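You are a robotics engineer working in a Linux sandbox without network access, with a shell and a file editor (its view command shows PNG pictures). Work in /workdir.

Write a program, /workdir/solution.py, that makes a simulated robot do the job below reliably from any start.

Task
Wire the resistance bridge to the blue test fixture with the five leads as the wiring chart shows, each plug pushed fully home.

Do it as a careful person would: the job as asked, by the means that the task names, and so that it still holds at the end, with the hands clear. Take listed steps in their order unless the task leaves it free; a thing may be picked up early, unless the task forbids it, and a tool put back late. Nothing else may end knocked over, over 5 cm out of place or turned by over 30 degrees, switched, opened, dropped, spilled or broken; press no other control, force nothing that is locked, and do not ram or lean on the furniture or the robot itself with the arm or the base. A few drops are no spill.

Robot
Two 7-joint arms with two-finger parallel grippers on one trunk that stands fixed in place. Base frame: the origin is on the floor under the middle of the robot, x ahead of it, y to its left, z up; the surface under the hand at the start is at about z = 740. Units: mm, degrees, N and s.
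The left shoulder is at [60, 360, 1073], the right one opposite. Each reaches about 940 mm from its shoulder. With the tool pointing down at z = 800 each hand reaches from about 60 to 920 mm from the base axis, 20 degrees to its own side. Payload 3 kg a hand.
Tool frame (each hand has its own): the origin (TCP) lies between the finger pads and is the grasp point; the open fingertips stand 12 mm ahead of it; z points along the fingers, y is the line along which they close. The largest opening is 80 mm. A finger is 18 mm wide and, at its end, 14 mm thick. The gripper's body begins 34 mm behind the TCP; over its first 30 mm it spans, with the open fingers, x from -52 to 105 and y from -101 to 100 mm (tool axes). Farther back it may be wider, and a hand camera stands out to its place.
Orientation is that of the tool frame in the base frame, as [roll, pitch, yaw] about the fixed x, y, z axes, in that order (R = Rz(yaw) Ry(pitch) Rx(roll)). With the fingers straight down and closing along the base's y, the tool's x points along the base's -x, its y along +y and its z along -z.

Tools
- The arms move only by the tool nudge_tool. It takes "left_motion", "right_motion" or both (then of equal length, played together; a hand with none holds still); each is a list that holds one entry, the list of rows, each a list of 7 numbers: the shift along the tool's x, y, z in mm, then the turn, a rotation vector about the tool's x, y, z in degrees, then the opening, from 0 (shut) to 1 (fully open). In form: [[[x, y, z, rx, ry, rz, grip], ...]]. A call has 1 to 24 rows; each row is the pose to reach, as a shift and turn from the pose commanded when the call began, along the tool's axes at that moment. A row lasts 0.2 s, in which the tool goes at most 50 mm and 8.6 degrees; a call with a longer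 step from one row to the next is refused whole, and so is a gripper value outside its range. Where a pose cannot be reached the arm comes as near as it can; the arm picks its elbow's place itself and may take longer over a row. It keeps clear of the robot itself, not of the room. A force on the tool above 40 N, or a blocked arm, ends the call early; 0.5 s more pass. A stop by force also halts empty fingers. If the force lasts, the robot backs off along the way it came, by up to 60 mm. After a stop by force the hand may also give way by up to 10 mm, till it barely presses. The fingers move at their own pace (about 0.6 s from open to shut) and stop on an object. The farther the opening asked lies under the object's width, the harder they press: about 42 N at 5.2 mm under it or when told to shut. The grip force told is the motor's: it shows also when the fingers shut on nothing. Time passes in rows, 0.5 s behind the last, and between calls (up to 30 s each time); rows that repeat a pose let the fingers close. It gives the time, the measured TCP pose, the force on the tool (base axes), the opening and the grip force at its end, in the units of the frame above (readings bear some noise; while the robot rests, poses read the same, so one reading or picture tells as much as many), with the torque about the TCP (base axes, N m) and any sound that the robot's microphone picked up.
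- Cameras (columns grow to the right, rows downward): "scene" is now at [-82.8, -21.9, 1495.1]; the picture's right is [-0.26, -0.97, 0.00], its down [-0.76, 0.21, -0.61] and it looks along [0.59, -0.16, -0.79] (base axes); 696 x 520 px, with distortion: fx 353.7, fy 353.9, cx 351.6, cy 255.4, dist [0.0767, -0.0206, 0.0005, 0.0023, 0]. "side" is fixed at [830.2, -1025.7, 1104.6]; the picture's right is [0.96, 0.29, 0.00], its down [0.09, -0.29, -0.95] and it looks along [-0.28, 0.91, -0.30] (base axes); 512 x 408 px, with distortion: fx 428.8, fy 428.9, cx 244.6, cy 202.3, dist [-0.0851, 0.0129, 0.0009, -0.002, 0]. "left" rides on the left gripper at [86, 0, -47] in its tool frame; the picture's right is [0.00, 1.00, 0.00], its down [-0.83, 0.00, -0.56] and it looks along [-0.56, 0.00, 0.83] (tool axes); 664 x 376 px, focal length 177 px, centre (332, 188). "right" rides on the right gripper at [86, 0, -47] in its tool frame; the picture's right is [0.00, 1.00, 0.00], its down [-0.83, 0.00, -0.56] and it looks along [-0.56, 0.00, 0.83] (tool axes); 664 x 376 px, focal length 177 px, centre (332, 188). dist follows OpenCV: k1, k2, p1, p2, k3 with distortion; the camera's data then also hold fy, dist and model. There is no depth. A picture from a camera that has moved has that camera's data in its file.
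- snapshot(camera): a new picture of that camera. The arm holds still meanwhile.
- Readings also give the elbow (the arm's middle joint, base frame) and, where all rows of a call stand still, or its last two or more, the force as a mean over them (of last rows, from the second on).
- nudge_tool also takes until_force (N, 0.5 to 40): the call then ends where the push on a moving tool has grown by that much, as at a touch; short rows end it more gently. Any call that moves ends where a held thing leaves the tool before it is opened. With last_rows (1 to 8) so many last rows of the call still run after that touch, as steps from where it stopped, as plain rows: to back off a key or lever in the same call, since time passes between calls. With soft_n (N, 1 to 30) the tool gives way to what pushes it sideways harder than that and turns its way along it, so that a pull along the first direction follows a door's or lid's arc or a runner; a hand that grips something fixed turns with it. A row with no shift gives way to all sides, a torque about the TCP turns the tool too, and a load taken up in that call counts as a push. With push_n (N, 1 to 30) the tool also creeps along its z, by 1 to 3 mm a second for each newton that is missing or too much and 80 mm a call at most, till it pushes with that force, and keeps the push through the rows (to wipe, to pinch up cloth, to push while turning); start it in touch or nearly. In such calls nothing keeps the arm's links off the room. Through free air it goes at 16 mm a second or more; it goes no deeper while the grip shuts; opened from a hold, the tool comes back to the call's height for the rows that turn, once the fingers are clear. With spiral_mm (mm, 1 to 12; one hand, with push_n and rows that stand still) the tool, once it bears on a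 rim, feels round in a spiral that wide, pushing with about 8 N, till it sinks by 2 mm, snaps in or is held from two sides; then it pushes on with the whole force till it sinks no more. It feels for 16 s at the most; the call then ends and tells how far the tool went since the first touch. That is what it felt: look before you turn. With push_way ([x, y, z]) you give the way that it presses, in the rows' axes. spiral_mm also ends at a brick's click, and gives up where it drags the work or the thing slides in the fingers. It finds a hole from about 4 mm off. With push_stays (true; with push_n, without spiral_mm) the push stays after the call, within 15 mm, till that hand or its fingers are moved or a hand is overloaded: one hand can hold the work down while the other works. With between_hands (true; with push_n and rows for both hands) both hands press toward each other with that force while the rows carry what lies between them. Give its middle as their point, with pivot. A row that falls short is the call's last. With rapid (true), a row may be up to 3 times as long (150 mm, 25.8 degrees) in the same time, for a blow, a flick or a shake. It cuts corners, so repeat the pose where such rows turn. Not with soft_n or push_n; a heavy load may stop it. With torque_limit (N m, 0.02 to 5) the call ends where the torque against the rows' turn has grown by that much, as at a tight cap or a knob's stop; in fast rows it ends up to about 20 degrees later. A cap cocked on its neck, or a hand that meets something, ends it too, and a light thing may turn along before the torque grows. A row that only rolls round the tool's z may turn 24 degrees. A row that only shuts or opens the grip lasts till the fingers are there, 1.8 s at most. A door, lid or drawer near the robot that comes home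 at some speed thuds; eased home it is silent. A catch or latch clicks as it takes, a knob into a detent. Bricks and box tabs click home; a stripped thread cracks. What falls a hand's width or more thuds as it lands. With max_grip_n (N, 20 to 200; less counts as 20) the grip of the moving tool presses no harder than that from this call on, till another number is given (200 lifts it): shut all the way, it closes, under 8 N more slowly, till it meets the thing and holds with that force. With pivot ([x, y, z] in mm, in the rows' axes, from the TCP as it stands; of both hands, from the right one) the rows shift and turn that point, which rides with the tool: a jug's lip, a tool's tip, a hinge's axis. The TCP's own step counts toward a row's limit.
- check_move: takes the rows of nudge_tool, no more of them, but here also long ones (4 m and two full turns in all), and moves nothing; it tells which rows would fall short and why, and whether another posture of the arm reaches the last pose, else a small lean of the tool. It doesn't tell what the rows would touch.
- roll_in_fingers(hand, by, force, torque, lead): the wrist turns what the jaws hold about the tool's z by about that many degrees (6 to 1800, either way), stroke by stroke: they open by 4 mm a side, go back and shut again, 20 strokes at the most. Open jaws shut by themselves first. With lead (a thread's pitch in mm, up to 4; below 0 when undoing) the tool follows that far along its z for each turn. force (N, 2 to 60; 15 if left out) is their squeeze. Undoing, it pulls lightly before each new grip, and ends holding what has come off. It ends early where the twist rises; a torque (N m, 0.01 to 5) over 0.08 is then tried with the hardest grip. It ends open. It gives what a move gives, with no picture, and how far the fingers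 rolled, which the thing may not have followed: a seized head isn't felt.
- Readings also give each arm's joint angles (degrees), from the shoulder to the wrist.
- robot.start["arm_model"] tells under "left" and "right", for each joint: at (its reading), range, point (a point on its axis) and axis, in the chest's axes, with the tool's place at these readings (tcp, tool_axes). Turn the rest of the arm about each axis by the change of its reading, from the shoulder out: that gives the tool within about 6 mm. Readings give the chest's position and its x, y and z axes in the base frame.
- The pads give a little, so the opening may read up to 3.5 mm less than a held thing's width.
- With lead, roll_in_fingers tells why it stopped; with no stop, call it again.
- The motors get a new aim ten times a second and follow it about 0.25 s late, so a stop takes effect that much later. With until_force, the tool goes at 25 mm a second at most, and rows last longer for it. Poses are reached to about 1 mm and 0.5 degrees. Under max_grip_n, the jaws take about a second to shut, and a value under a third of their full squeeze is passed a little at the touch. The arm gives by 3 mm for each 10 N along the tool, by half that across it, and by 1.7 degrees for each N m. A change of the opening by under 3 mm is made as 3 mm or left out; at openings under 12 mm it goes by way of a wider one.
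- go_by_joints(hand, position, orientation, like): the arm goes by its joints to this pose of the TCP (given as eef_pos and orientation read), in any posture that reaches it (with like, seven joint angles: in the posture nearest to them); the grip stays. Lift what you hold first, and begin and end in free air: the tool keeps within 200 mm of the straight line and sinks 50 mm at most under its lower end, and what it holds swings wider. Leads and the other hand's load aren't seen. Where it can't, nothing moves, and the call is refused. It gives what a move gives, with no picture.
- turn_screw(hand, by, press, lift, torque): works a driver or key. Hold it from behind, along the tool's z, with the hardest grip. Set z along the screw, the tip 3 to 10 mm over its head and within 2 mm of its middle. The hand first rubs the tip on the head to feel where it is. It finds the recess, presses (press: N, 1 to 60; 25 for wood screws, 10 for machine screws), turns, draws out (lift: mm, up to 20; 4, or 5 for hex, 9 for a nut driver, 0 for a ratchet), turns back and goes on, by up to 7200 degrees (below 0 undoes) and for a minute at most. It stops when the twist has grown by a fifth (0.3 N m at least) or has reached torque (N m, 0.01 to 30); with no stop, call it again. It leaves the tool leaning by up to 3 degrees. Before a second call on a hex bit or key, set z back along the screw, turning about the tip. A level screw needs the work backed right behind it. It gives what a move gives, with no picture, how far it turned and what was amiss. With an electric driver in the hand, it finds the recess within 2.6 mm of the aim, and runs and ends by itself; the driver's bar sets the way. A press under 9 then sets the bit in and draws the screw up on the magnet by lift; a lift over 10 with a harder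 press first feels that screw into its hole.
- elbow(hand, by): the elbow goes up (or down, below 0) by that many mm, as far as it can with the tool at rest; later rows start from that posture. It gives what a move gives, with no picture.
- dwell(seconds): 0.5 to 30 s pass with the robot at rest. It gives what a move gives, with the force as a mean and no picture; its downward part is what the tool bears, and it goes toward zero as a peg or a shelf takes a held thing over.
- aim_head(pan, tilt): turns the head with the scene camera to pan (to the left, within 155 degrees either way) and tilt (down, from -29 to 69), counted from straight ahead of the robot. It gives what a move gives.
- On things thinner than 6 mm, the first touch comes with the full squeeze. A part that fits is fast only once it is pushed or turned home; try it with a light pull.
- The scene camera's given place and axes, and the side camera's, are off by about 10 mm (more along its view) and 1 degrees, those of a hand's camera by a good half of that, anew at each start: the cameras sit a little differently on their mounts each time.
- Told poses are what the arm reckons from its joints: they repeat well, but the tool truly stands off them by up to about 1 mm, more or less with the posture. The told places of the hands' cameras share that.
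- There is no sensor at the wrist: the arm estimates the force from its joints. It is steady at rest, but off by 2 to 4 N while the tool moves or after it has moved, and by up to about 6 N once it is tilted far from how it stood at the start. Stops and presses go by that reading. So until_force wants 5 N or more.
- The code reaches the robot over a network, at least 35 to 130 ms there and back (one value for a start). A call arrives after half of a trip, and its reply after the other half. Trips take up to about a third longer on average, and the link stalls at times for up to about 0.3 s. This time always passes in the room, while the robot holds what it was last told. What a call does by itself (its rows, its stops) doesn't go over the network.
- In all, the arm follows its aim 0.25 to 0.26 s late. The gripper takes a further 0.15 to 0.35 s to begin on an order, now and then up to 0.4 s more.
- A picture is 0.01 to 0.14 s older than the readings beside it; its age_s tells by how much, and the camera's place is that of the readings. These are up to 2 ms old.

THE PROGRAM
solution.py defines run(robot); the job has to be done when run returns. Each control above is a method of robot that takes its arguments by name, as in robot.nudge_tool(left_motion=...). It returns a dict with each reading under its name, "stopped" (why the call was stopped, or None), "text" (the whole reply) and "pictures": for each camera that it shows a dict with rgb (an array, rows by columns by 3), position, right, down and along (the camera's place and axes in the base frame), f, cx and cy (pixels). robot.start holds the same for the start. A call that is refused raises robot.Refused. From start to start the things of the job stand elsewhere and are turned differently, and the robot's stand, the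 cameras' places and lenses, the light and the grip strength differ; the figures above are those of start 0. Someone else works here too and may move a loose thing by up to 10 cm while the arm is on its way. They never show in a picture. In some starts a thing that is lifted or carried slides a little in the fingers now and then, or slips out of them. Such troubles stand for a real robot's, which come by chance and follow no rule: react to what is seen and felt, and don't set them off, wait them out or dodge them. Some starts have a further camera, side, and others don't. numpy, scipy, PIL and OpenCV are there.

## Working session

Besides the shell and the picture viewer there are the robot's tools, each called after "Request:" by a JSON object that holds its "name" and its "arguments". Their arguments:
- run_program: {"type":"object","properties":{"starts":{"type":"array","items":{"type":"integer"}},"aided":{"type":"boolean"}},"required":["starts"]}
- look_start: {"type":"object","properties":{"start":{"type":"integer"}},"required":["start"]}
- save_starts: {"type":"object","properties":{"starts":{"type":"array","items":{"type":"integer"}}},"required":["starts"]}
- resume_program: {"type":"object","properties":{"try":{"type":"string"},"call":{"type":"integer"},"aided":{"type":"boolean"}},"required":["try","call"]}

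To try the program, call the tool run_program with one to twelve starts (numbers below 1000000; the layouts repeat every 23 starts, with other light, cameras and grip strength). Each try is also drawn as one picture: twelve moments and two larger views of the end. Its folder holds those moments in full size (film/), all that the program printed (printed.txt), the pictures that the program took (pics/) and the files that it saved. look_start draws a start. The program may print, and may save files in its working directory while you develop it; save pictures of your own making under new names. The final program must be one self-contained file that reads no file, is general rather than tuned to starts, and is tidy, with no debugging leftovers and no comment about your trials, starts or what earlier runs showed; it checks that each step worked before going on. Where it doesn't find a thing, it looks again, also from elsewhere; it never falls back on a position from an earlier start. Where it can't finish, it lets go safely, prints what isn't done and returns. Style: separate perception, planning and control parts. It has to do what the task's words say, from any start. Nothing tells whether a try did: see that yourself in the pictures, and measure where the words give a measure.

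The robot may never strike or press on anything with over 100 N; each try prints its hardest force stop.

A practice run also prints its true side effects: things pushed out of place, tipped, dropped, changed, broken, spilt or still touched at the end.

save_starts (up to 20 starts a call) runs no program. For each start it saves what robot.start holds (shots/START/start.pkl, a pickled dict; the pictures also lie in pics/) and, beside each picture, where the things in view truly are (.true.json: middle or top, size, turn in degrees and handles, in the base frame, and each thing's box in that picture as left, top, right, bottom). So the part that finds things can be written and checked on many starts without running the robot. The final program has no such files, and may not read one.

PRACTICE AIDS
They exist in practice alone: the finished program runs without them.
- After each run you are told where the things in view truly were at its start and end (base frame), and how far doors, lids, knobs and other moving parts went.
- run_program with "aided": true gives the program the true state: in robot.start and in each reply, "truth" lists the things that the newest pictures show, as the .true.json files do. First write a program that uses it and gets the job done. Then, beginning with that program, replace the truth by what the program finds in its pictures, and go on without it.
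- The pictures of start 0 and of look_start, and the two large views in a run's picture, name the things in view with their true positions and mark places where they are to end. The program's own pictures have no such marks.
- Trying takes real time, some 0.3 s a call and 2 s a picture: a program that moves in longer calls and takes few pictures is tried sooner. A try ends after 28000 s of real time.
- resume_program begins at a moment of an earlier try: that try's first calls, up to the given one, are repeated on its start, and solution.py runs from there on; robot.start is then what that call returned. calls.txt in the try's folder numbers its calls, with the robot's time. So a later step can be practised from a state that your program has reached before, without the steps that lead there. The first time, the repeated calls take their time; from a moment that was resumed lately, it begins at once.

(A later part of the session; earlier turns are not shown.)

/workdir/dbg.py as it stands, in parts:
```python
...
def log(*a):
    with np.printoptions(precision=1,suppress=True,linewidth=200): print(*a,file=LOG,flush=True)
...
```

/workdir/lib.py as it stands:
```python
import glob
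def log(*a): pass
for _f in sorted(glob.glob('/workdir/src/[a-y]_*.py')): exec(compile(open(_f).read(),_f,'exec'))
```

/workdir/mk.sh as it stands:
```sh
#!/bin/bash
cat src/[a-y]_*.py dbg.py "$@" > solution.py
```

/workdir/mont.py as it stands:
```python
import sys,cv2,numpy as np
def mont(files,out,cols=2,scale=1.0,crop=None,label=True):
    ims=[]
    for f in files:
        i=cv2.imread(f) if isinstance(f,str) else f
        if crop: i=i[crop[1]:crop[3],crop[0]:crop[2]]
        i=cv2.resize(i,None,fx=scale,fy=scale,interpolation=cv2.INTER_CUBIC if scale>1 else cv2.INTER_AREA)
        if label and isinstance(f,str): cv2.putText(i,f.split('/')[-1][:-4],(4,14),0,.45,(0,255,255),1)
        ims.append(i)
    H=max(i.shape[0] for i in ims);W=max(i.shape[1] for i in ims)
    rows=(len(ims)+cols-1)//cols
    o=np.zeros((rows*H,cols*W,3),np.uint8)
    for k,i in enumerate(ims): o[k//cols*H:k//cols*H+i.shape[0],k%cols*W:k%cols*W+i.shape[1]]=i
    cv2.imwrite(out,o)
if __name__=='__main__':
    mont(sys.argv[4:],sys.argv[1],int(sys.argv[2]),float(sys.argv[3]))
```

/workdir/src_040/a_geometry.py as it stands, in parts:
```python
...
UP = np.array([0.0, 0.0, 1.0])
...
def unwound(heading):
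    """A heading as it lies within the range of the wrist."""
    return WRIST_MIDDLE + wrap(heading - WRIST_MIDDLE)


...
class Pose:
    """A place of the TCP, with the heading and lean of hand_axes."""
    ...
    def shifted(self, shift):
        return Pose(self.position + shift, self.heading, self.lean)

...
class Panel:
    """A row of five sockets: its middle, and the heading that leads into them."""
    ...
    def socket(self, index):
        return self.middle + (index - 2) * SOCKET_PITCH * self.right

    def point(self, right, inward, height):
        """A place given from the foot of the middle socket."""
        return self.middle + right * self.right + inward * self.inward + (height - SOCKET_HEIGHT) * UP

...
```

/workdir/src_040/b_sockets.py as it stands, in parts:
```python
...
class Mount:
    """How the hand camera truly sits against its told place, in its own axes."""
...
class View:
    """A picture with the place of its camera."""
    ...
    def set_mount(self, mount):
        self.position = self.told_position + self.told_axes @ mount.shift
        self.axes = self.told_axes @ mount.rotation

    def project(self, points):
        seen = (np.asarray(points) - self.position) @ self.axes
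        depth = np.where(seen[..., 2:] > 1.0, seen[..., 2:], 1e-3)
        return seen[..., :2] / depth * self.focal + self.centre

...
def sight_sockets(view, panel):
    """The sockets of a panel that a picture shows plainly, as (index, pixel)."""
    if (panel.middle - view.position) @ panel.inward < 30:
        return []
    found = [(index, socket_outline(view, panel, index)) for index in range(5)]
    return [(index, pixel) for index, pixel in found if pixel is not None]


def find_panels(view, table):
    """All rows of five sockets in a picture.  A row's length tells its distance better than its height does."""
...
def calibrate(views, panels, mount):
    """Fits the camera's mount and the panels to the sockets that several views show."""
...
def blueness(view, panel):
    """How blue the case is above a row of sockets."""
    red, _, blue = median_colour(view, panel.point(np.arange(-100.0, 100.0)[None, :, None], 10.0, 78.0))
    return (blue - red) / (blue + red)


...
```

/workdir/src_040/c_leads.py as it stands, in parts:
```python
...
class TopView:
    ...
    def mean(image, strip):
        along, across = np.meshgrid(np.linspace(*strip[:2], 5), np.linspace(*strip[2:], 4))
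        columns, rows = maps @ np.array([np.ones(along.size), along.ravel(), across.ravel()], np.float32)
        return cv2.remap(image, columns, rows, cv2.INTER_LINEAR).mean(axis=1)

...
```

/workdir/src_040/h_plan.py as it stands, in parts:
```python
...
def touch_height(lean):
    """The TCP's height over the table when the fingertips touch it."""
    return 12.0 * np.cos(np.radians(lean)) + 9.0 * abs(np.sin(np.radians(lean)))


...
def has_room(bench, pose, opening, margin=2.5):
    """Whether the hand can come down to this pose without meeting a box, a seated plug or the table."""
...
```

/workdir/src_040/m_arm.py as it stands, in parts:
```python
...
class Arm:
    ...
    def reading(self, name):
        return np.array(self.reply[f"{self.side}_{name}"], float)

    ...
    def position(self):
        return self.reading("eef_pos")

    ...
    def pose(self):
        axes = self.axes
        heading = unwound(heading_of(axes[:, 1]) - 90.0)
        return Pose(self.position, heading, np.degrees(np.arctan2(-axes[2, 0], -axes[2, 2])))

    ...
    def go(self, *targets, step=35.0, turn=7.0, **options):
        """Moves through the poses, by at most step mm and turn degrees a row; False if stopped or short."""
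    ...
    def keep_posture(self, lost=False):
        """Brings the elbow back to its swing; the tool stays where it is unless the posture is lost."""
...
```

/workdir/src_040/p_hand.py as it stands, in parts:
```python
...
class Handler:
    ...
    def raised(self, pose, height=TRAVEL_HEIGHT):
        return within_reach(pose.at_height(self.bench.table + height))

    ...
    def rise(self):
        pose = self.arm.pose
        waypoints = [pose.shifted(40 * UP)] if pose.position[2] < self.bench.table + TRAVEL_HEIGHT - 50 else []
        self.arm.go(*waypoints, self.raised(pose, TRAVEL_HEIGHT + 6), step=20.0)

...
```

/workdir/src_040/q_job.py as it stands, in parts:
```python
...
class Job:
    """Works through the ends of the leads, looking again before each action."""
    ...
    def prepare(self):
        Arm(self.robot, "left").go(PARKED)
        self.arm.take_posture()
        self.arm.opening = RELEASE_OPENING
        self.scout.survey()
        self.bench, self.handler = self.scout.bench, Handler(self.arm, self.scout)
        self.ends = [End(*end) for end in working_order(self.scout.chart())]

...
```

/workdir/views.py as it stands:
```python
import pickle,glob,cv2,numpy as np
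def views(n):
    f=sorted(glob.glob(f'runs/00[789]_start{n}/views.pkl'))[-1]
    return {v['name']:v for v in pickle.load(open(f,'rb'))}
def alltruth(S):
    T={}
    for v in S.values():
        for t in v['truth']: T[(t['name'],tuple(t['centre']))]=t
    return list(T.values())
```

View /workdir/v/a.png

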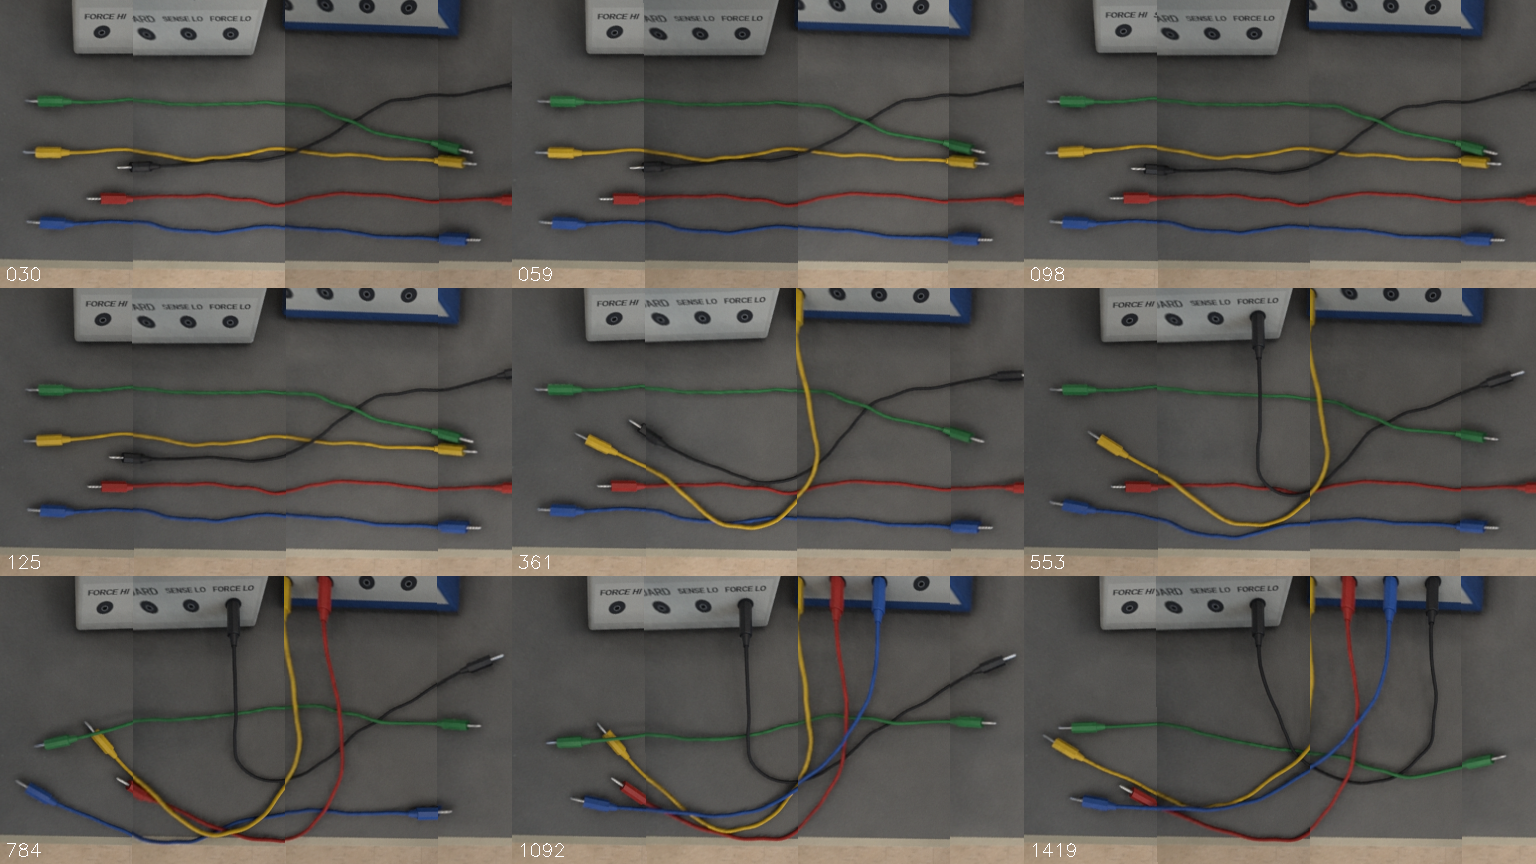

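```bash
cd /workdir && cat > t71.py <<'E'
from tl import *
import json
def survey(run,verbose=False,cal=None):
    run='runs/'+run
    def load(n):
        j=json.load(open(f'{run}/pics/{n}_right.json')); j['rgb']=cv2.imread(f'{run}/pics/{n}_right.png')[...,::-1]; return j
    names=sorted((f.split('/')[-1][:-10] for f in glob.glob(run+'/pics/*_right.png')),key=int)[1:20]
    V=[View(load(n),Mount(),24.) for n in names]
    for k,v in enumerate(V):
        P=find_panels(v,740.)
        if len(P)==2 and k>0: P=sorted(P,key=lambda p:blueness(v,p)); break
    m=Mount(); W=V[k:k+6]
    if verbose: print('first',[(p.middle,p.heading) for p in P])
    for it in range(6 if verbose else 3):
        for v in W: v.set_mount(m)
        seen=[[''.join(str(i) for i,_ in sight_sockets(v,p)) for p in P] for v in W]
        m,P,mi=calibrate(W,P,m)
        if verbose: print(it,seen,m.turn,m.shift,P[0].middle,P[1].middle,'%.1f %.1f'%(P[0].heading,P[1].heading),len(mi),'%.2f %.2f'%(np.median(abs(mi)),abs(mi).max()))
    return m,P,mi,seen,W
if __name__=='__main__':
    m,P,mi,seen,W=survey(sys.argv[1],True)
    ims=[]
    for v in W:
        v.set_mount(m); im=v.rgb[...,::-1].astype(np.uint8).copy()
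        for p in P:
            for i in range(5): cv2.circle(im,tuple(np.round(v.project(p.socket(i))).astype(int).clip(-999,999).tolist()),1,(0,0,255),-1)
        ims.append(im[::-1,::-1])
    cv2.imwrite('v/a.png',np.vstack([np.hstack(ims[i:i+2]) for i in (0,2,4)]))
E
python t71.py 040_start245
```

```text
first [(array([587.7, -12.9, 777.1]), np.float64(44.10085252110957)), (array([ 795.9, -175.6,  773.1]), np.float64(41.965156471765795))]
0 [['01234', '01234'], ['4', '013'], ['0123', '234'], ['1234', '0'], ['01234', '0123'], ['4', '01234']] [-0.  -0.3 -0.5] [2.2 0.4 3.7] [589.3  -9.2 774.7] [ 792.9 -171.6  774.7] 45.2 42.6 41 0.26 0.78
1 [['01234', '01234'], ['4', '013'], ['0123', '234'], ['1234', '0'], ['01234', '0123'], ['4', '01234']] [-0.  -0.3 -0.5] [2.2 0.4 3.7] [589.3  -9.2 774.7] [ 792.9 -171.6  774.7] 45.2 42.6 41 0.26 0.78
2 [['01234', '01234'], ['4', '013'], ['0123', '234'], ['1234', '0'], ['01234', '0123'], ['4', '01234']] [-0.  -0.3 -0.5] [2.2 0.4 3.7] [589.3  -9.2 774.7] [ 792.9 -171.6  774.7] 45.2 42.6 41 0.26 0.78
3 [['01234', '01234'], ['4', '013'], ['0123', '234'], ['1234', '0'], ['01234', '0123'], ['4', '01234']] [-0.  -0.3 -0.5] [2.2 0.4 3.7] [589.3  -9.2 774.7] [ 792.9 -171.6  774.7] 45.2 42.6 41 0.26 0.78
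4 [['01234', '01234'], ['4', '013'], ['0123', '234'], ['1234', '0'], ['01234', '0123'], ['4', '01234']] [-0.  -0.3 -0.5] [2.2 0.4 3.7] [589.3  -9.2 774.7] [ 792.9 -171.6  774.7] 45.2 42.6 41 0.26 0.78
5 [['01234', '01234'], ['4', '013'], ['0123', '234'], ['1234', '0'], ['01234', '0123'], ['4', '01234']] [-0.  -0.3 -0.5] [2.2 0.4 3.7] [589.3  -9.2 774.7] [ 792.9 -171.6  774.7] 45.2 42.6 41 0.26 0.78
```

View /workdir/v/a.png

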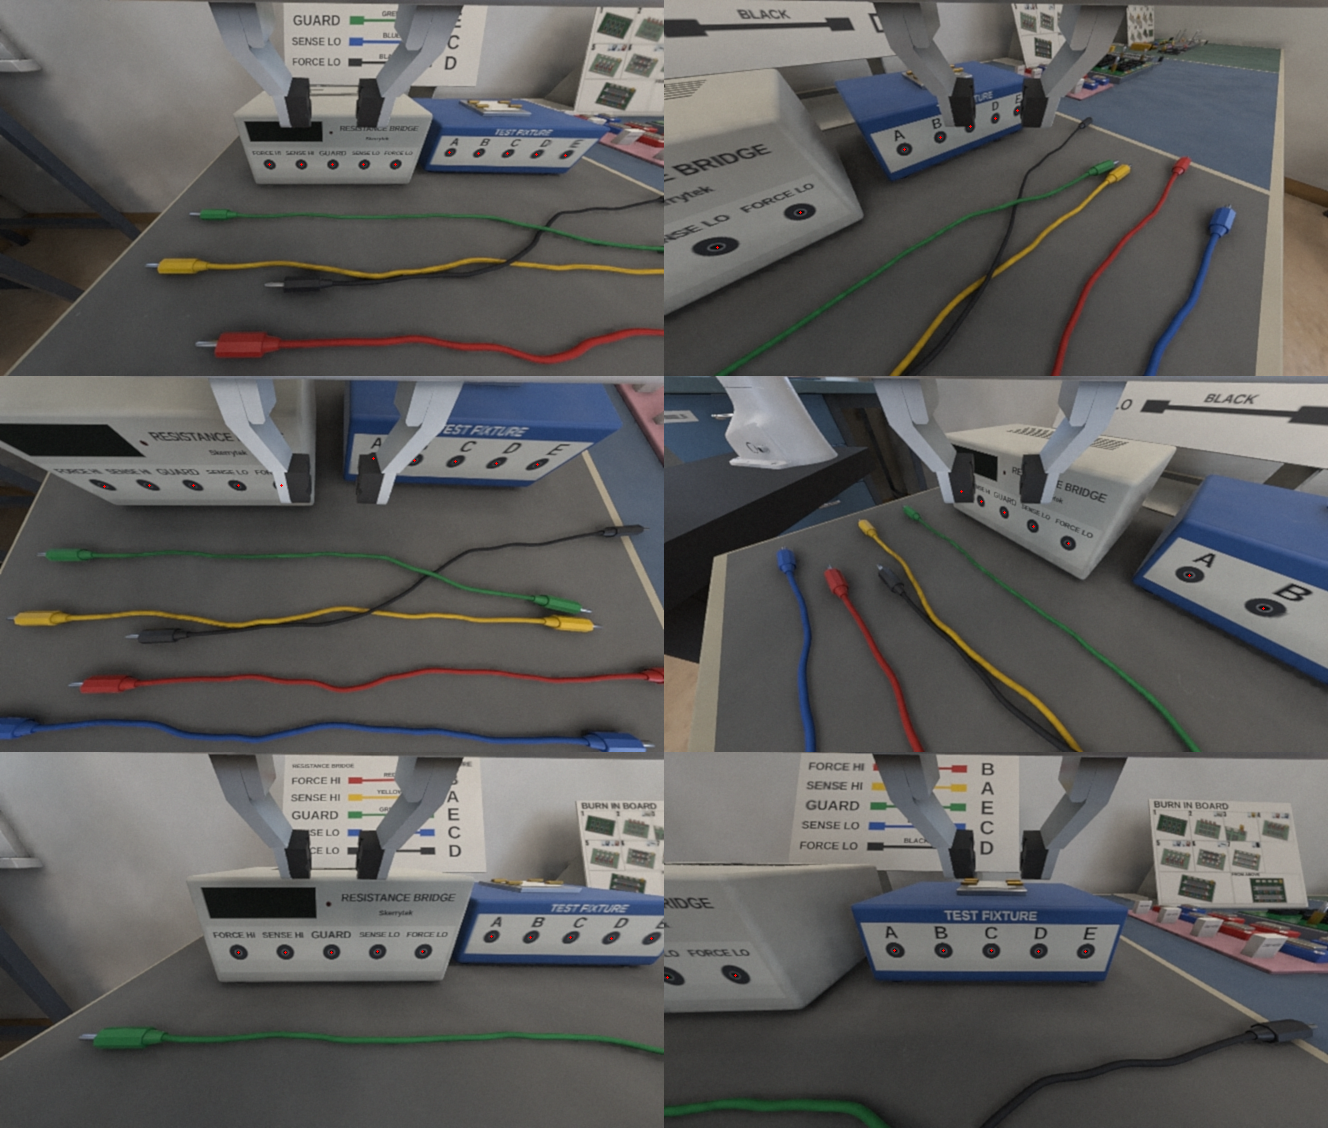

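```bash
cd /workdir && cat > t72.py <<'E'
from t71 import *
import os
out={}
for run in sorted(os.listdir('runs')):
    if run[:3] not in ('040','034','033','030'): continue
    try: m,P,mi,seen,W=survey(run)
    except Exception as e: print(run,'ERR',e); continue
    per=[]
    for v in W:
        v.set_mount(m); r=np.array([v.project(p.socket(i))-px for p in P for i,px in sight_sockets(v,p)])
        per.append('%.2f'%np.sqrt((r**2).mean()) if len(r) else ' -- ')
    out[run]=(m.turn,m.shift,[(p.middle,p.heading) for p in P],[dict(rgb=v.rgb.astype(np.uint8),f=v.focal,cx=v.centre[0]+.5,cy=v.centre[1]+.5,position=v.told_position,right=v.told_axes[:,0],down=v.told_axes[:,1],along=v.told_axes[:,2]) for v in W])
    print(run[4:],'z %.1f'%P[0].middle[2],m.turn,m.shift,len(mi),'%.2f'%np.median(abs(mi)),' '.join(per),'f %.1f'%W[0].focal)
pickle.dump(out,open('t72.pkl','wb'))
E
python t72.py 2>&1 | cut -c1-150; cat runs/040_start245/pics/0{10,12}_right.json | head -c 1500; ls runs/040_start245/pics | head -24 | tr '\n' ' '
```

```text
start212 z 780.2 [ 0.1 -0.1 -0.1] [ 1.6 -1.7 -3.3] 45 0.11 0.17 0.14 0.26 0.09 0.21 0.28 f 177.2
start213 z 779.9 [ 0.7 -0.3  0.1] [-0.5  1.4  3. ] 43 0.11 0.14 0.16 0.13 0.25 0.18 0.11 f 177.2
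start214 z 781.0 [-0.7  0.2 -0.1] [-1.7  1.  -6. ] 46 0.12 0.12 0.18 0.23 0.14 0.20 0.16 f 177.2
start215 z 780.4 [ 0.4 -0.2 -0.8] [ 3.6  1.3 -6.5] 46 0.10 0.12 0.13 0.13 0.09 0.11 0.13 f 177.2
start216 z 780.6 [0.6 0.4 0.6] [5.5 3.9 5.6] 42 0.17 0.19 0.22 0.23 0.25 0.29 0.15 f 177.2
start217 z 780.2 [-0.  -0.1  0.5] [3.8 0.6 6.1] 45 0.14 0.14 0.35 0.16 0.33 0.30 0.23 f 177.2
start218 z 780.2 [ 0.2  0.5 -0.1] [ 1.6 -2.1 -3.2] 41 0.13 0.09 0.17 0.21 0.24 0.14 0.14 f 177.2
start219 z 783.6 [0.1 0.2 0.5] [-5.4  6.9 24.1] 53 0.09 0.09 0.23 0.11 0.11 0.17 0.26 f 177.2
start220 z 779.8 [ 0.3  0.3 -0.5] [ 4.7 -0.3  9.6] 41 0.15 0.30 0.45 0.20 0.15 0.35 0.20 f 177.2
start221 z 780.3 [-0.   0.3 -0.2] [-3.1  4.3  2.9] 44 0.10 0.23 0.15 0.13 0.14 0.26 0.13 f 177.2
start222 z 780.4 [ 0.1  0.2 -0.1] [-4.1  3.6  3.3] 43 0.14 0.21 0.13 0.37 0.18 0.18 0.17 f 177.2
start223 z 779.4 [-0.1  0.2  0.1] [-2.3 -0.8  8.9] 42 0.16 0.21 0.44 0.16 0.25 0.25 0.19 f 177.2
start201 z 779.8 [-0.3 -0.5 -0.2] [-5.8  0.1 -8.1] 41 0.10 0.13 0.30 0.25 0.13 0.11 0.09 f 177.2
start216 z 780.2 [0.6 0.4 0.7] [5.1 3.5 5.8] 43 0.11 0.24 0.11 0.13 0.22 0.16 0.11 f 177.2
start219 z 780.2 [0.4 0.1 0.5] [-1.5 -4.3 14.9] 47 0.09 0.12 0.13 0.09 0.11 0.16 0.17 f 177.2
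start224 z 780.3 [ 0.2  0.6 -0.6] [-8.7  0.5 -3.3] 43 0.08 0.12 0.13 0.10 0.08 0.12 0.07 f 177.2
start225 z 780.2 [ 0.3  0.4 -0.4] [ -6.3   1.7 -17. ] 42 0.08 0.11 0.12 0.22 0.26 0.18 0.10 f 177.2
start226 z 780.2 [ 0.1 -0.5  0.1] [-1.8  4.3 13.9] 43 0.09 0.10 0.13 0.15 0.10 0.16 0.20 f 177.2
start227 z 779.5 [ 0.7  0.2 -0.5] [ 5.4  1.2 -0.6] 45 0.11 0.13 0.25 0.08 0.36 0.30 0.20 f 177.2
start228 z 780.1 [-0.2 -0.6  0.5] [-0.8 -5.4  3.6] 47 0.05 0.11 0.09 0.05 0.09 0.09 0.08 f 177.2
start229 z 779.7 [ 0.2 -0.4 -0.4] [ 1.1 -1.3  1.2] 46 0.10 0.09 0.25 0.12 0.28 0.19 0.14 f 177.2
start230 z 779.8 [ 0.2 -0.   0. ] [-8.6 -1.3 -1.8] 44 0.14 0.16 0.28 0.15 0.12 0.36 0.23 f 177.2
start231 z 779.7 [-0.1 -0.1 -0.2] [ 7.4 -2.2  4.5] 43 0.19 0.26 0.45 0.18 0.31 0.42 0.15 f 177.2
start232 z 780.1 [ 0.4 -0.1 -0.3] [-4.8 -0.9  8.3] 44 0.11 0.08 0.13 0.12 0.14 0.25 0.18 f 177.2
start201 z 779.4 [-0.2 -0.5 -0.1] [-5.6  0.1 -7.9] 42 0.19 0.28 0.18 0.19 0.12 0.26 0.20 f 177.2
start233 z 780.5 [-0.1 -0.3  0.5] [-6.9 -1.3 -3.6] 44 0.09 0.12 0.32 0.12 0.29 0.06 0.20 f 177.2
start234 z 780.5 [0.4 0.2 0.7] [-4.9  0.7 -2.1] 41 0.15 0.40 0.22 0.16 0.24 0.21 0.31 f 177.2
start235 z 780.3 [-0.  -0.5  0.1] [-6.4 -4.1  7.3] 45 0.15 0.13 0.20 0.17 0.10 0.25 0.25 f 177.2
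start236 z 780.7 [-0.1 -0.2  0.3] [-4.2  0.  -8.6] 43 0.09 0.10 0.16 0.30 0.15 0.12 0.09 f 177.2
start237 z 780.3 [0.3 0.9 0.3] [0.4 2.7 7. ] 45 0.16 0.14 0.45 0.16 0.35 0.27 0.45 f 177.2
start238 z 780.2 [1.1 0.3 0.3] [-1.5 -0.1 -8.8] 45 0.13 0.19 0.23 0.39 0.26 0.26 0.11 f 177.2
start239 z 781.3 [ 0.5  0.4 -0.1] [3.8 0.  3.8] 45 0.11 0.10 0.16 0.17 0.15 0.16 0.35 f 177.2
start240 z 780.6 [-0.  -0.1  0.4] [  0.3   1.4 -10.6] 44 0.10 0.13 0.13 0.19 0.12 0.19 0.13 f 177.2
start241 z 780.8 [ 0.2  0.2 -0.4] [ -0.4  -2.5 -16.8] 40 0.13 0.16 0.16 0.19 0.11 0.31 0.25 f 177.2
start242 z 779.9 [-0.7  0.3  0.2] [  4.4  -1.1 -13.9] 43 0.14 0.15 0.77 0.21 0.15 0.20 0.16 f 177.2
start247 z 780.4 [ 0.5  0.2 -0.5] [ 4.1 -2.8 -3.5] 44 0.12 0.22 0.27 0.07 0.21 0.20 0.15 f 177.2
start243 z 780.3 [ 0.5 -0.8 -0.5] [ 2.1  4.1 -4.1] 45 0.10 0.09 0.35 0.23 0.26 0.17 0.10 f 177.2
start244 z 780.4 [-0.1  0.6  0.1] [ 0.5 -1.2 -3.2] 44 0.10 0.11 0.12 0.13 0.21 0.12 0.09 f 177.2
start245 z 774.7 [-0.  -0.3 -0.5] [2.2 0.4 3.7] 41 0.26 0.35 0.31 0.36 0.48 0.18 0.29 f 177.2
start246 z 779.9 [-0.1  0.2  0.4] [ 0.8 -4.1  1.1] 44 0.14 0.34 0.15 0.17 0.19 0.21 0.28 f 177.2
start248 z 779.5 [ 0.5  0.4 -0.5] [ -4.6   2.8 -15.4] 41 0.07 0.10 0.11 0.10 0.11 0.14 0.13 f 177.2
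start249 z 780.1 [-0.1 -0.2  0.6] [-1.6 -0.6 -6.2] 45 0.09 0.08 0.12 0.18 0.10 0.09 0.11 f 177.2
start250 z 780.2 [ 0.3 -0.5 -0.4] [ -5.5   1.3 -12.6] 44 0.10 0.13 0.28 0.09 0.17 0.18 0.14 f 177.2
start251 z 780.4 [ 0.3  0.1 -0.6] [  2.7   1.2 -12.9] 48 0.09 0.11 0.17 0.12 0.12 0.09 0.13 f 177.2
start252 z 780.0 [0.1 0.5 0.8] [ 2.7  2.1 -2.3] 45 0.14 0.27 0.18 0.18 0.21 0.22 0.14 f 177.2
start253 z 780.2 [-0.3  0.1 -0.3] [-3.6  5.4 -2.3] 41 0.11 0.10 0.36 0.17 0.54 0.22 0.17 f 177.2
start254 z 781.2 [ 0.4  0.4 -0. ] [ 2.1 -0.3  9.2] 45 0.11 0.15 0.22 0.31 0.25 0.11 0.13 f 177.2
start293 z 780.4 [0.6 0.4 0.4] [-2.5 -9.4 -1.1] 46 0.13 0.27 0.19 0.13 0.21 0.43 0.15 f 177.2
000_left.json 000_left.png 000_right.json 000_right.png 000_scene.json 000_scene.png 000_side.json 000_side.png 006_right.json 006_right.png 009_right.json 009_right.png 013_right.json 013_right.png 017_right.json 017_right.png 019_right.json 019_right.png 023_right.json 023_right.png 025_right.json 025_right.png 028_right.json 028_right.png cat: runs/040_start245/pics/010_right.json: No such file or directory
cat: runs/040_start245/pics/012_right.json: No such file or directory
```

```bash
cd /workdir && cat > t73.py <<'E'
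from tl import *
D=pickle.load(open('t72.pkl','rb'))
def fit(run,extra,drop=()):
    t,s,P,pics=D[run]; m=Mount(t,s); P=[Panel(*p) for p in P]; W=[View(p,m,24.) for p in pics]
    S=[(k,n,i,px) for k,v in enumerate(W) if k not in drop for n,p in enumerate(P) for i,px in sight_sockets(v,p)]
    f0,c0=W[0].focal,W[0].centre.copy()
    def err(x):
        mm=Mount(x[:3],x[3:6]); e=x[13:]
        rows=[Panel(np.array([x[7+3*n],x[8+3*n],x[6]+(e[0]*n if extra=='z2' else 0)]),x[9+3*n]) for n in (0,1)]
        for v in W:
            v.set_mount(mm); v.focal=f0+(e[0] if extra=='f' else 0); v.centre=c0+(e[:2] if extra=='c' else 0)
        r=[]
        for k,n,i,px in S:
            q=rows[n].socket(i)
            if extra=='tilt': q=q+UP*(e[0]*(q-rows[0].middle)@rows[0].right/100)
            pr=W[k].project(q)
            if extra=='k1': d=(pr-c0)/f0; pr=c0+f0*d*(1+e[0]*d@d/100)
            r.append(pr-px)
        return np.concatenate(r+[0.2*x[:3],0.04*x[3:6],0.001*e])
    g=np.concatenate([t,s,[P[0].middle[2]]]+[[*p.middle[:2],p.heading] for p in P]+[[0,0]])
    F=least_squares(err,g,loss='soft_l1',f_scale=.5); r=err(F.x)[:-8]
    return 'z %.1f'%F.x[6],F.x[:6],'e',F.x[13:],'%.2f %.2f'%(np.median(abs(r)),np.sqrt((r**2).mean())),S,r.reshape(-1,2)
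if __name__=='__main__':
  for run in ('040_start245','040_start244'):
    for ex in ('','f','c','z2','tilt','k1'): print(run,ex,*fit(run,ex)[:5])
    for d in range(6): print(run,'drop',d,*fit(run,'',(d,))[:5])
  o=fit('040_start245','')
  for (k,n,i,px),r in zip(o[5],o[6]): print(k,n,i,np.round(r,2).tolist(),end=' | ')
E
python t73.py; python - <<'E'
import json
print(json.load(open('/workdir/runs/040_start245/pics/009_right.json')))
E
```

```text
040_start245  z 774.7 [-0.  -0.3 -0.5  2.2  0.4  3.7] e [0. 0.] 0.26 0.33
040_start245 f z 774.7 [-0.2 -0.4 -0.4  2.6 -0.2  1.4] e [2.7 0. ] 0.16 0.29
040_start245 c z 774.3 [ 0.3 -0.3 -0.4  0.8 -0.9  3.7] e [-1.1 -2. ] 0.20 0.28
040_start245 z2 z 775.0 [-0.  -0.2 -0.5  1.8  0.4  3.7] e [-0.5  0. ] 0.22 0.32
040_start245 tilt z 775.0 [-0.  -0.2 -0.5  2.   0.4  3.8] e [-0.2  0. ] 0.23 0.32
040_start245 k1 z 774.7 [-0.  -0.3 -0.5  2.3  0.4  3.5] e [0.1 0. ] 0.25 0.33
040_start245 drop 0 z 774.5 [ 0.  -0.3 -0.4  2.1  0.3  3.8] e [0. 0.] 0.20 0.30
040_start245 drop 1 z 774.7 [ 0.1 -0.3 -0.5  2.4  0.6  3.6] e [0. 0.] 0.23 0.33
040_start245 drop 2 z 774.6 [-0.1 -0.2 -0.5  2.2  0.   3.5] e [0. 0.] 0.20 0.29
040_start245 drop 3 z 775.2 [-0.2 -0.3 -0.4  1.3  0.8  3.9] e [0. 0.] 0.17 0.27
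040_start245 drop 4 z 774.7 [-0.1 -0.2 -0.4  1.6  0.   3.7] e [0. 0.] 0.24 0.35
040_start245 drop 5 z 774.8 [-0.1 -0.3 -0.5  2.1  0.   3.9] e [0. 0.] 0.22 0.30
040_start244  z 780.4 [-0.1  0.6  0.1  0.5 -1.2 -3.2] e [0. 0.] 0.10 0.13
040_start244 f z 780.4 [-0.1  0.6  0.1  0.5 -1.2 -3.3] e [0.1 0. ] 0.10 0.13
040_start244 c z 780.5 [-0.2  0.6  0.   0.  -0.6 -3.2] e [-0.3  0.8] 0.07 0.10
040_start244 z2 z 780.4 [-0.1  0.6  0.1  0.5 -1.2 -3.2] e [-0.1  0. ] 0.10 0.13
040_start244 tilt z 780.4 [-0.1  0.6  0.1  0.4 -1.2 -3.2] e [-0.  0.] 0.10 0.13
040_start244 k1 z 780.4 [-0.1  0.6  0.1  0.4 -1.3 -3. ] e [-0.1  0. ] 0.09 0.12
040_start244 drop 0 z 780.3 [-0.1  0.6  0.   0.5 -1.3 -3.2] e [0. 0.] 0.08 0.13
040_start244 drop 1 z 780.5 [-0.1  0.6  0.1  0.8 -1.2 -3.2] e [0. 0.] 0.09 0.12
040_start244 drop 2 z 779.8 [-0.   0.6  0.   0.5 -1.3 -2.7] e [0. 0.] 0.05 0.09
040_start244 drop 3 z 780.4 [-0.1  0.6  0.1  0.2 -1.2 -3.3] e [0. 0.] 0.07 0.10
040_start244 drop 4 z 780.6 [-0.2  0.6  0.1  0.5 -1.3 -3.2] e [0. 0.] 0.08 0.11
040_start244 drop 5 z 780.5 [-0.1  0.6  0.   0.5 -1.1 -3.3] e [0. 0.] 0.10 0.13
0 0 0 [0.38, 0.15] | 0 0 1 [0.4, 0.17] | 0 0 2 [0.43, 0.19] | 0 0 3 [0.39, 0.26] | 0 0 4 [0.56, 0.33] | 0 1 0 [0.35, 0.17] | 0 1 1 [0.48, 0.09] | 0 1 2 [0.52, -0.09] | 0 1 3 [0.53, -0.13] | 0 1 4 [0.48, -0.3] | 1 0 4 [-0.24, -0.62] | 1 1 0 [0.07, -0.01] | 1 1 1 [0.06, 0.12] | 1 1 3 [-0.35, 0.42] | 2 0 0 [-0.57, -0.64] | 2 0 1 [-0.5, -0.39] | 2 0 2 [-0.52, -0.09] | 2 0 3 [-0.4, 0.13] | 2 1 2 [-0.27, 0.08] | 2 1 3 [-0.27, -0.06] | 2 1 4 [-0.3, -0.15] | 3 0 1 [-0.33, 0.28] | 3 0 2 [-0.5, 0.05] | 3 0 3 [-0.63, -0.1] | 3 0 4 [-0.78, -0.29] | 3 1 0 [-0.36, -0.76] | 4 0 0 [0.35, -0.01] | 4 0 1 [0.14, 0.07] | 4 0 2 [0.1, 0.14] | 4 0 3 [0.12, 0.22] | 4 0 4 [0.35, 0.28] | 4 1 0 [-0.06, 0.26]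 | 4 1 1 [-0.04, 0.12] | 4 1 2 [-0.08, -0.05] | 4 1 3 [-0.22, -0.15] | 5 0 4 [0.36, -0.53] | 5 1 0 [0.45, -0.03] | 5 1 1 [0.36, 0.07] | 5 1 2 [0.18, 0.21] | 5 1 3 [0.03, 0.23] | 5 1 4 [-0.19, 0.26] | {'position': [444.6, -152.0, 907.3], 'right': [-0.6997, 0.7145, 0.0022], 'down': [0.4669, 0.4549, 0.7583], 'along': [0.5409, 0.5316, -0.6518], 'f': 177.2, 'cx': 332.0, 'cy': 188.0, 'age_s': 0.035}
```

```bash
cd /workdir && cat > e16.py <<'E'
def work(self):
    self.prepare(); b=self.bench; h=self.handler; arm=self.arm
    log('table',b.table)
    for (x,y) in ((-150,-35),(-150,-255),(60,-255),(250,-255),(420,-255)):
        for turn,lean in ((90,0),(90,26),(0,26)):
            p=Pose(b.frame.point(x,y if y>-100 else -250,touch_height(lean)),unwound(b.frame.heading+turn),lean)
            if not has_room(b,p,14): continue
            arm.opening=14.; arm.keep_posture()
            arm.go(h.raised(p),p.shifted(20*UP)); arm.go(p.shifted(-6*UP),step=2.,until_force=7.)
            log(x,y,turn,lean,'felt table %.1f'%(arm.position[2]-touch_height(arm.pose.lean)),arm.force,arm.reply['stopped'] is not None,arm.reading('joint angles'))
            h.rise()
    self.ends=[]
Job.work=work
E
./mk.sh dbg2.py e16.py
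```

```text
(no output)
```

Request:
{"name": "run_program", "arguments": {"starts": [245,244]}}

```text
start 245: the program ran to its end; ended at 145 s after 72 calls; force stops 0; side effects: none; picture: runs/041_start245/film.png
truly, at the start (base frame, mm): blue test lead middle [520.0, -241.0, 742.0]; blue banana plug middle [345.0, -54.0, 746.0], turned 43.0 degrees; blue banana plug middle [695.0, -429.0, 746.0], turned 43.0 degrees; red test lead middle [600.0, -265.0, 742.0]; red banana plug middle [418.0, -84.0, 746.0], turned 45.0 degrees; red banana plug middle [781.0, -446.0, 746.0], turned 45.0 degrees; black test lead middle [682.0, -223.0, 743.0]; black banana plug middle [472.0, -82.0, 747.0], turned 47.0 degrees; black banana plug middle [897.0, -357.0, 747.0], turned 50.0 degrees; yellow test lead middle [583.0, -171.0, 742.0]; yellow banana plug middle [402.0, 11.0, 746.0], turned 45.0 degrees; yellow banana plug middle [758.0, -358.0, 746.0], turned 40.0 degrees; green test lead middle [622.0, -133.0, 743.0]; green banana plug middle [448.0, 54.0, 746.0], turned 45.0 degrees; green banana plug middle [768.0, -342.0, 746.0], turned 32.0 degrees; resistance bridge middle [643.0, 47.0, 792.0], turned -45.0 degrees
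truly, at the end (base frame, mm): blue test lead middle [520.0, -241.0, 742.0]; blue banana plug middle [345.0, -54.0, 746.0], turned 43.0 degrees; blue banana plug middle [695.0, -429.0, 746.0], turned 43.0 degrees; red test lead middle [600.0, -265.0, 742.0]; red banana plug middle [418.0, -84.0, 746.0], turned 45.0 degrees; red banana plug middle [781.0, -446.0, 746.0], turned 45.0 degrees; black test lead middle [682.0, -223.0, 743.0]; black banana plug middle [472.0, -82.0, 747.0], turned 47.0 degrees; black banana plug middle [897.0, -357.0, 747.0], turned 50.0 degrees; yellow test lead middle [583.0, -171.0, 742.0]; yellow banana plug middle [402.0, 11.0, 746.0], turned 45.0 degrees; yellow banana plug middle [758.0, -358.0, 746.0], turned 40.0 degrees; green test lead middle [622.0, -133.0, 743.0]; green banana plug middle [448.0, 54.0, 746.0], turned 45.0 degrees; green banana plug middle [768.0, -342.0, 746.0], turned 32.0 degrees; resistance bridge middle [643.0, 47.0, 792.0], turned -45.0 degrees

start 244: the program ran to its end; ended at 125 s after 65 calls; force stops 0; side effects: none; picture: runs/041_start244/film.png
truly, at the start (base frame, mm): blue test lead middle [633.0, -318.0, 743.0]; blue banana plug middle [415.0, -194.0, 746.0], turned 75.0 degrees; blue banana plug middle [826.0, -487.0, 746.0], turned 47.0 degrees; red test lead middle [559.0, -273.0, 742.0]; red banana plug middle [395.0, -76.0, 746.0], turned 42.0 degrees; red banana plug middle [724.0, -470.0, 746.0], turned 40.0 degrees; black test lead middle [658.0, -274.0, 742.0]; black banana plug middle [472.0, -97.0, 746.0], turned 46.0 degrees; black banana plug middle [843.0, -451.0, 746.0], turned 46.0 degrees; yellow test lead middle [616.0, -187.0, 742.0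]; yellow banana plug middle [441.0, 1.0, 746.0], turned 43.0 degrees; yellow banana plug middle [791.0, -375.0, 746.0], turned 43.0 degrees; green test lead middle [660.0, -148.0, 742.0]; green banana plug middle [470.0, 24.0, 746.0], turned 48.0 degrees; green banana plug middle [850.0, -321.0, 746.0], turned 48.0 degrees; resistance bridge middle [679.0, 11.0, 792.0], turned -45.0 degrees
truly, at the end (base frame, mm): blue test lead middle [633.0, -318.0, 743.0]; blue banana plug middle [415.0, -194.0, 746.0], turned 75.0 degrees; blue banana plug middle [826.0, -487.0, 746.0], turned 47.0 degrees; red test lead middle [559.0, -274.0, 742.0]; red banana plug middle [395.0, -76.0, 747.0], turned 40.0 degrees; red banana plug middle [724.0, -470.0, 747.0], turned 40.0 degrees; black test lead middle [658.0, -274.0, 742.0]; black banana plug middle [472.0, -97.0, 746.0], turned 46.0 degrees; black banana plug middle [843.0, -451.0, 746.0], turned 46.0 degrees; yellow test lead middle [616.0, -187.0, 742.0]; yellow banana plug middle [441.0, 1.0, 746.0], turned 43.0 degrees; yellow banana plug middle [791.0, -375.0, 746.0], turned 43.0 degrees; green test lead middle [660.0, -148.0, 742.0]; green banana plug middle [470.0, 24.0, 746.0], turned 48.0 degrees; green banana plug middle [850.0, -321.0, 746.0], turned 48.0 degrees; resistance bridge middle [679.0, 11.0, 792.0], turned -45.0 degrees
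```

```bash
cd /workdir && cp final_040.py solution.py; cut -c1-200 runs/041_start245/log.txt; echo; cut -c1-200 runs/041_start244/log.txt; cat runs/041_start245/printed.txt
```

```text
mount [-0.1 -0.3 -0.4] [1.9 0.1 3.6] [(array([589.6,  -9.3, 774.6]), 45.2), (array([ 793.1, -171.9,  774.6]), 42.6)]
table 734.6492386293437
-150 -35 0 26 felt table 737.3 [1.  0.  1.2] True [-62.5 -76.6 116.5 120.6 117.8  44.8 -61.8]
-150 -255 90 0 felt table 738.9 [ 1.3 -1.6  1. ] True [ -43.4  -65.7  113.4  148.8   96.6   57.4 -144.2]
-150 -255 90 26 felt table 738.2 [-0.2 -1.4  0.4] True [ -63.7  -53.3  114.4  147.5   97.    71.5 -162.4]
-150 -255 0 26 felt table 738.7 [ 0.4 -0.8  1. ] True [-36.7 -64.8 119.8 155.4 138.   44.2 -76.5]
60 -255 90 0 felt table 738.4 [ 0.5 -0.4  0.5] True [ -80.3  -65.3  114.2  141.4   91.7   56.1 -171.9]
60 -255 90 26 felt table 738.1 [-0.6  0.2  1.4] True [-100.5  -56.5  116.7  133.9   80.5   74.8 -177.8]
60 -255 0 26 felt table 737.9 [ 0.7 -1.8  0.5] True [ -78.4  -65.4  115.   150.3  128.7   60.4 -106.6]
250 -255 90 0 felt table 737.6 [0.2 0.2 1.8] True [-111.   -73.9  112.7  121.3   87.2   62.7 -183.5]
250 -255 90 26 felt table 737.4 [ 0.8  0.4 -0.2] True [-130.3  -67.2  117.9  107.4   72.4   84.  -182. ]
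250 -255 0 26 felt table 737.1 [ 1.2 -1.8  0.7] True [-114.2  -68.9  114.4  129.6  115.3   67.4 -116.4]
420 -255 90 0 felt table 736.9 [ 0.6 -0.6  0.4] True [-138.1  -82.4  111.1   92.2   82.8   68.7 -183. ]
420 -255 0 26 felt table 736.6 [ 0.1 -0.5  0.2] True [-145.3  -69.2  122.   100.7  100.7   64.3 -114.3]
    hangs 40
END wall 105

mount [-0.1  0.6  0.1] [ 0.5 -1.1 -3.2] [(array([626.5, -40.4, 780.3]), 45.0), (array([ 811.6, -225.6,  780.3]), 39.6)]
table 740.3385555091535
-150 -35 0 26 felt table 740.5 [-0.3 -2.5  1.9] True [-68.4 -75.5 116.2 120.3 117.8  46.6 -67.4]
-150 -255 90 0 felt table 740.4 [-0.2 -2.9  0.7] True [ -51.4  -65.1  113.2  148.2   95.7   57.2 -151.1]
-150 -255 90 26 felt table 740.2 [-0.6 -3.2  3.2] True [ -72.2  -52.9  114.6  145.6   92.8   71.7 -166.6]
-150 -255 0 26 felt table 740.3 [-1.3 -0.8  1.4] True [-42.4 -69.  118.  156.5 137.5  51.8 -80.5]
60 -255 90 0 felt table 740.7 [-1.7 -2.8  1.7] True [ -86.5  -70.8  112.1  137.1   92.5   61.  -175.5]
60 -255 90 26 felt table 740.3 [ 0.5 -3.2  2.9] True [-107.8  -60.   116.   127.9   78.5   78.7 -179.7]
60 -255 0 26 felt table 740.6 [-2.4 -0.5  2.2] True [ -86.3  -68.5  113.5  146.5  126.3   65.  -109.3]
250 -255 90 0 felt table 743.8 [-1.3 -0.2  2.4] True [-117.   -79.   109.7  114.2   87.8   67.6 -184.1]
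250 -255 90 26 felt table 740.4 [ 0.  -2.3  1.8] True [-138.8  -68.1  120.1   98.3   69.1   85.1 -180.3]
250 -255 0 26 felt table 740.5 [-1.6 -1.2  0.9] True [-122.1  -69.3  115.   122.3  111.5   67.2 -115.8]
    hangs 0
END wall 91
```

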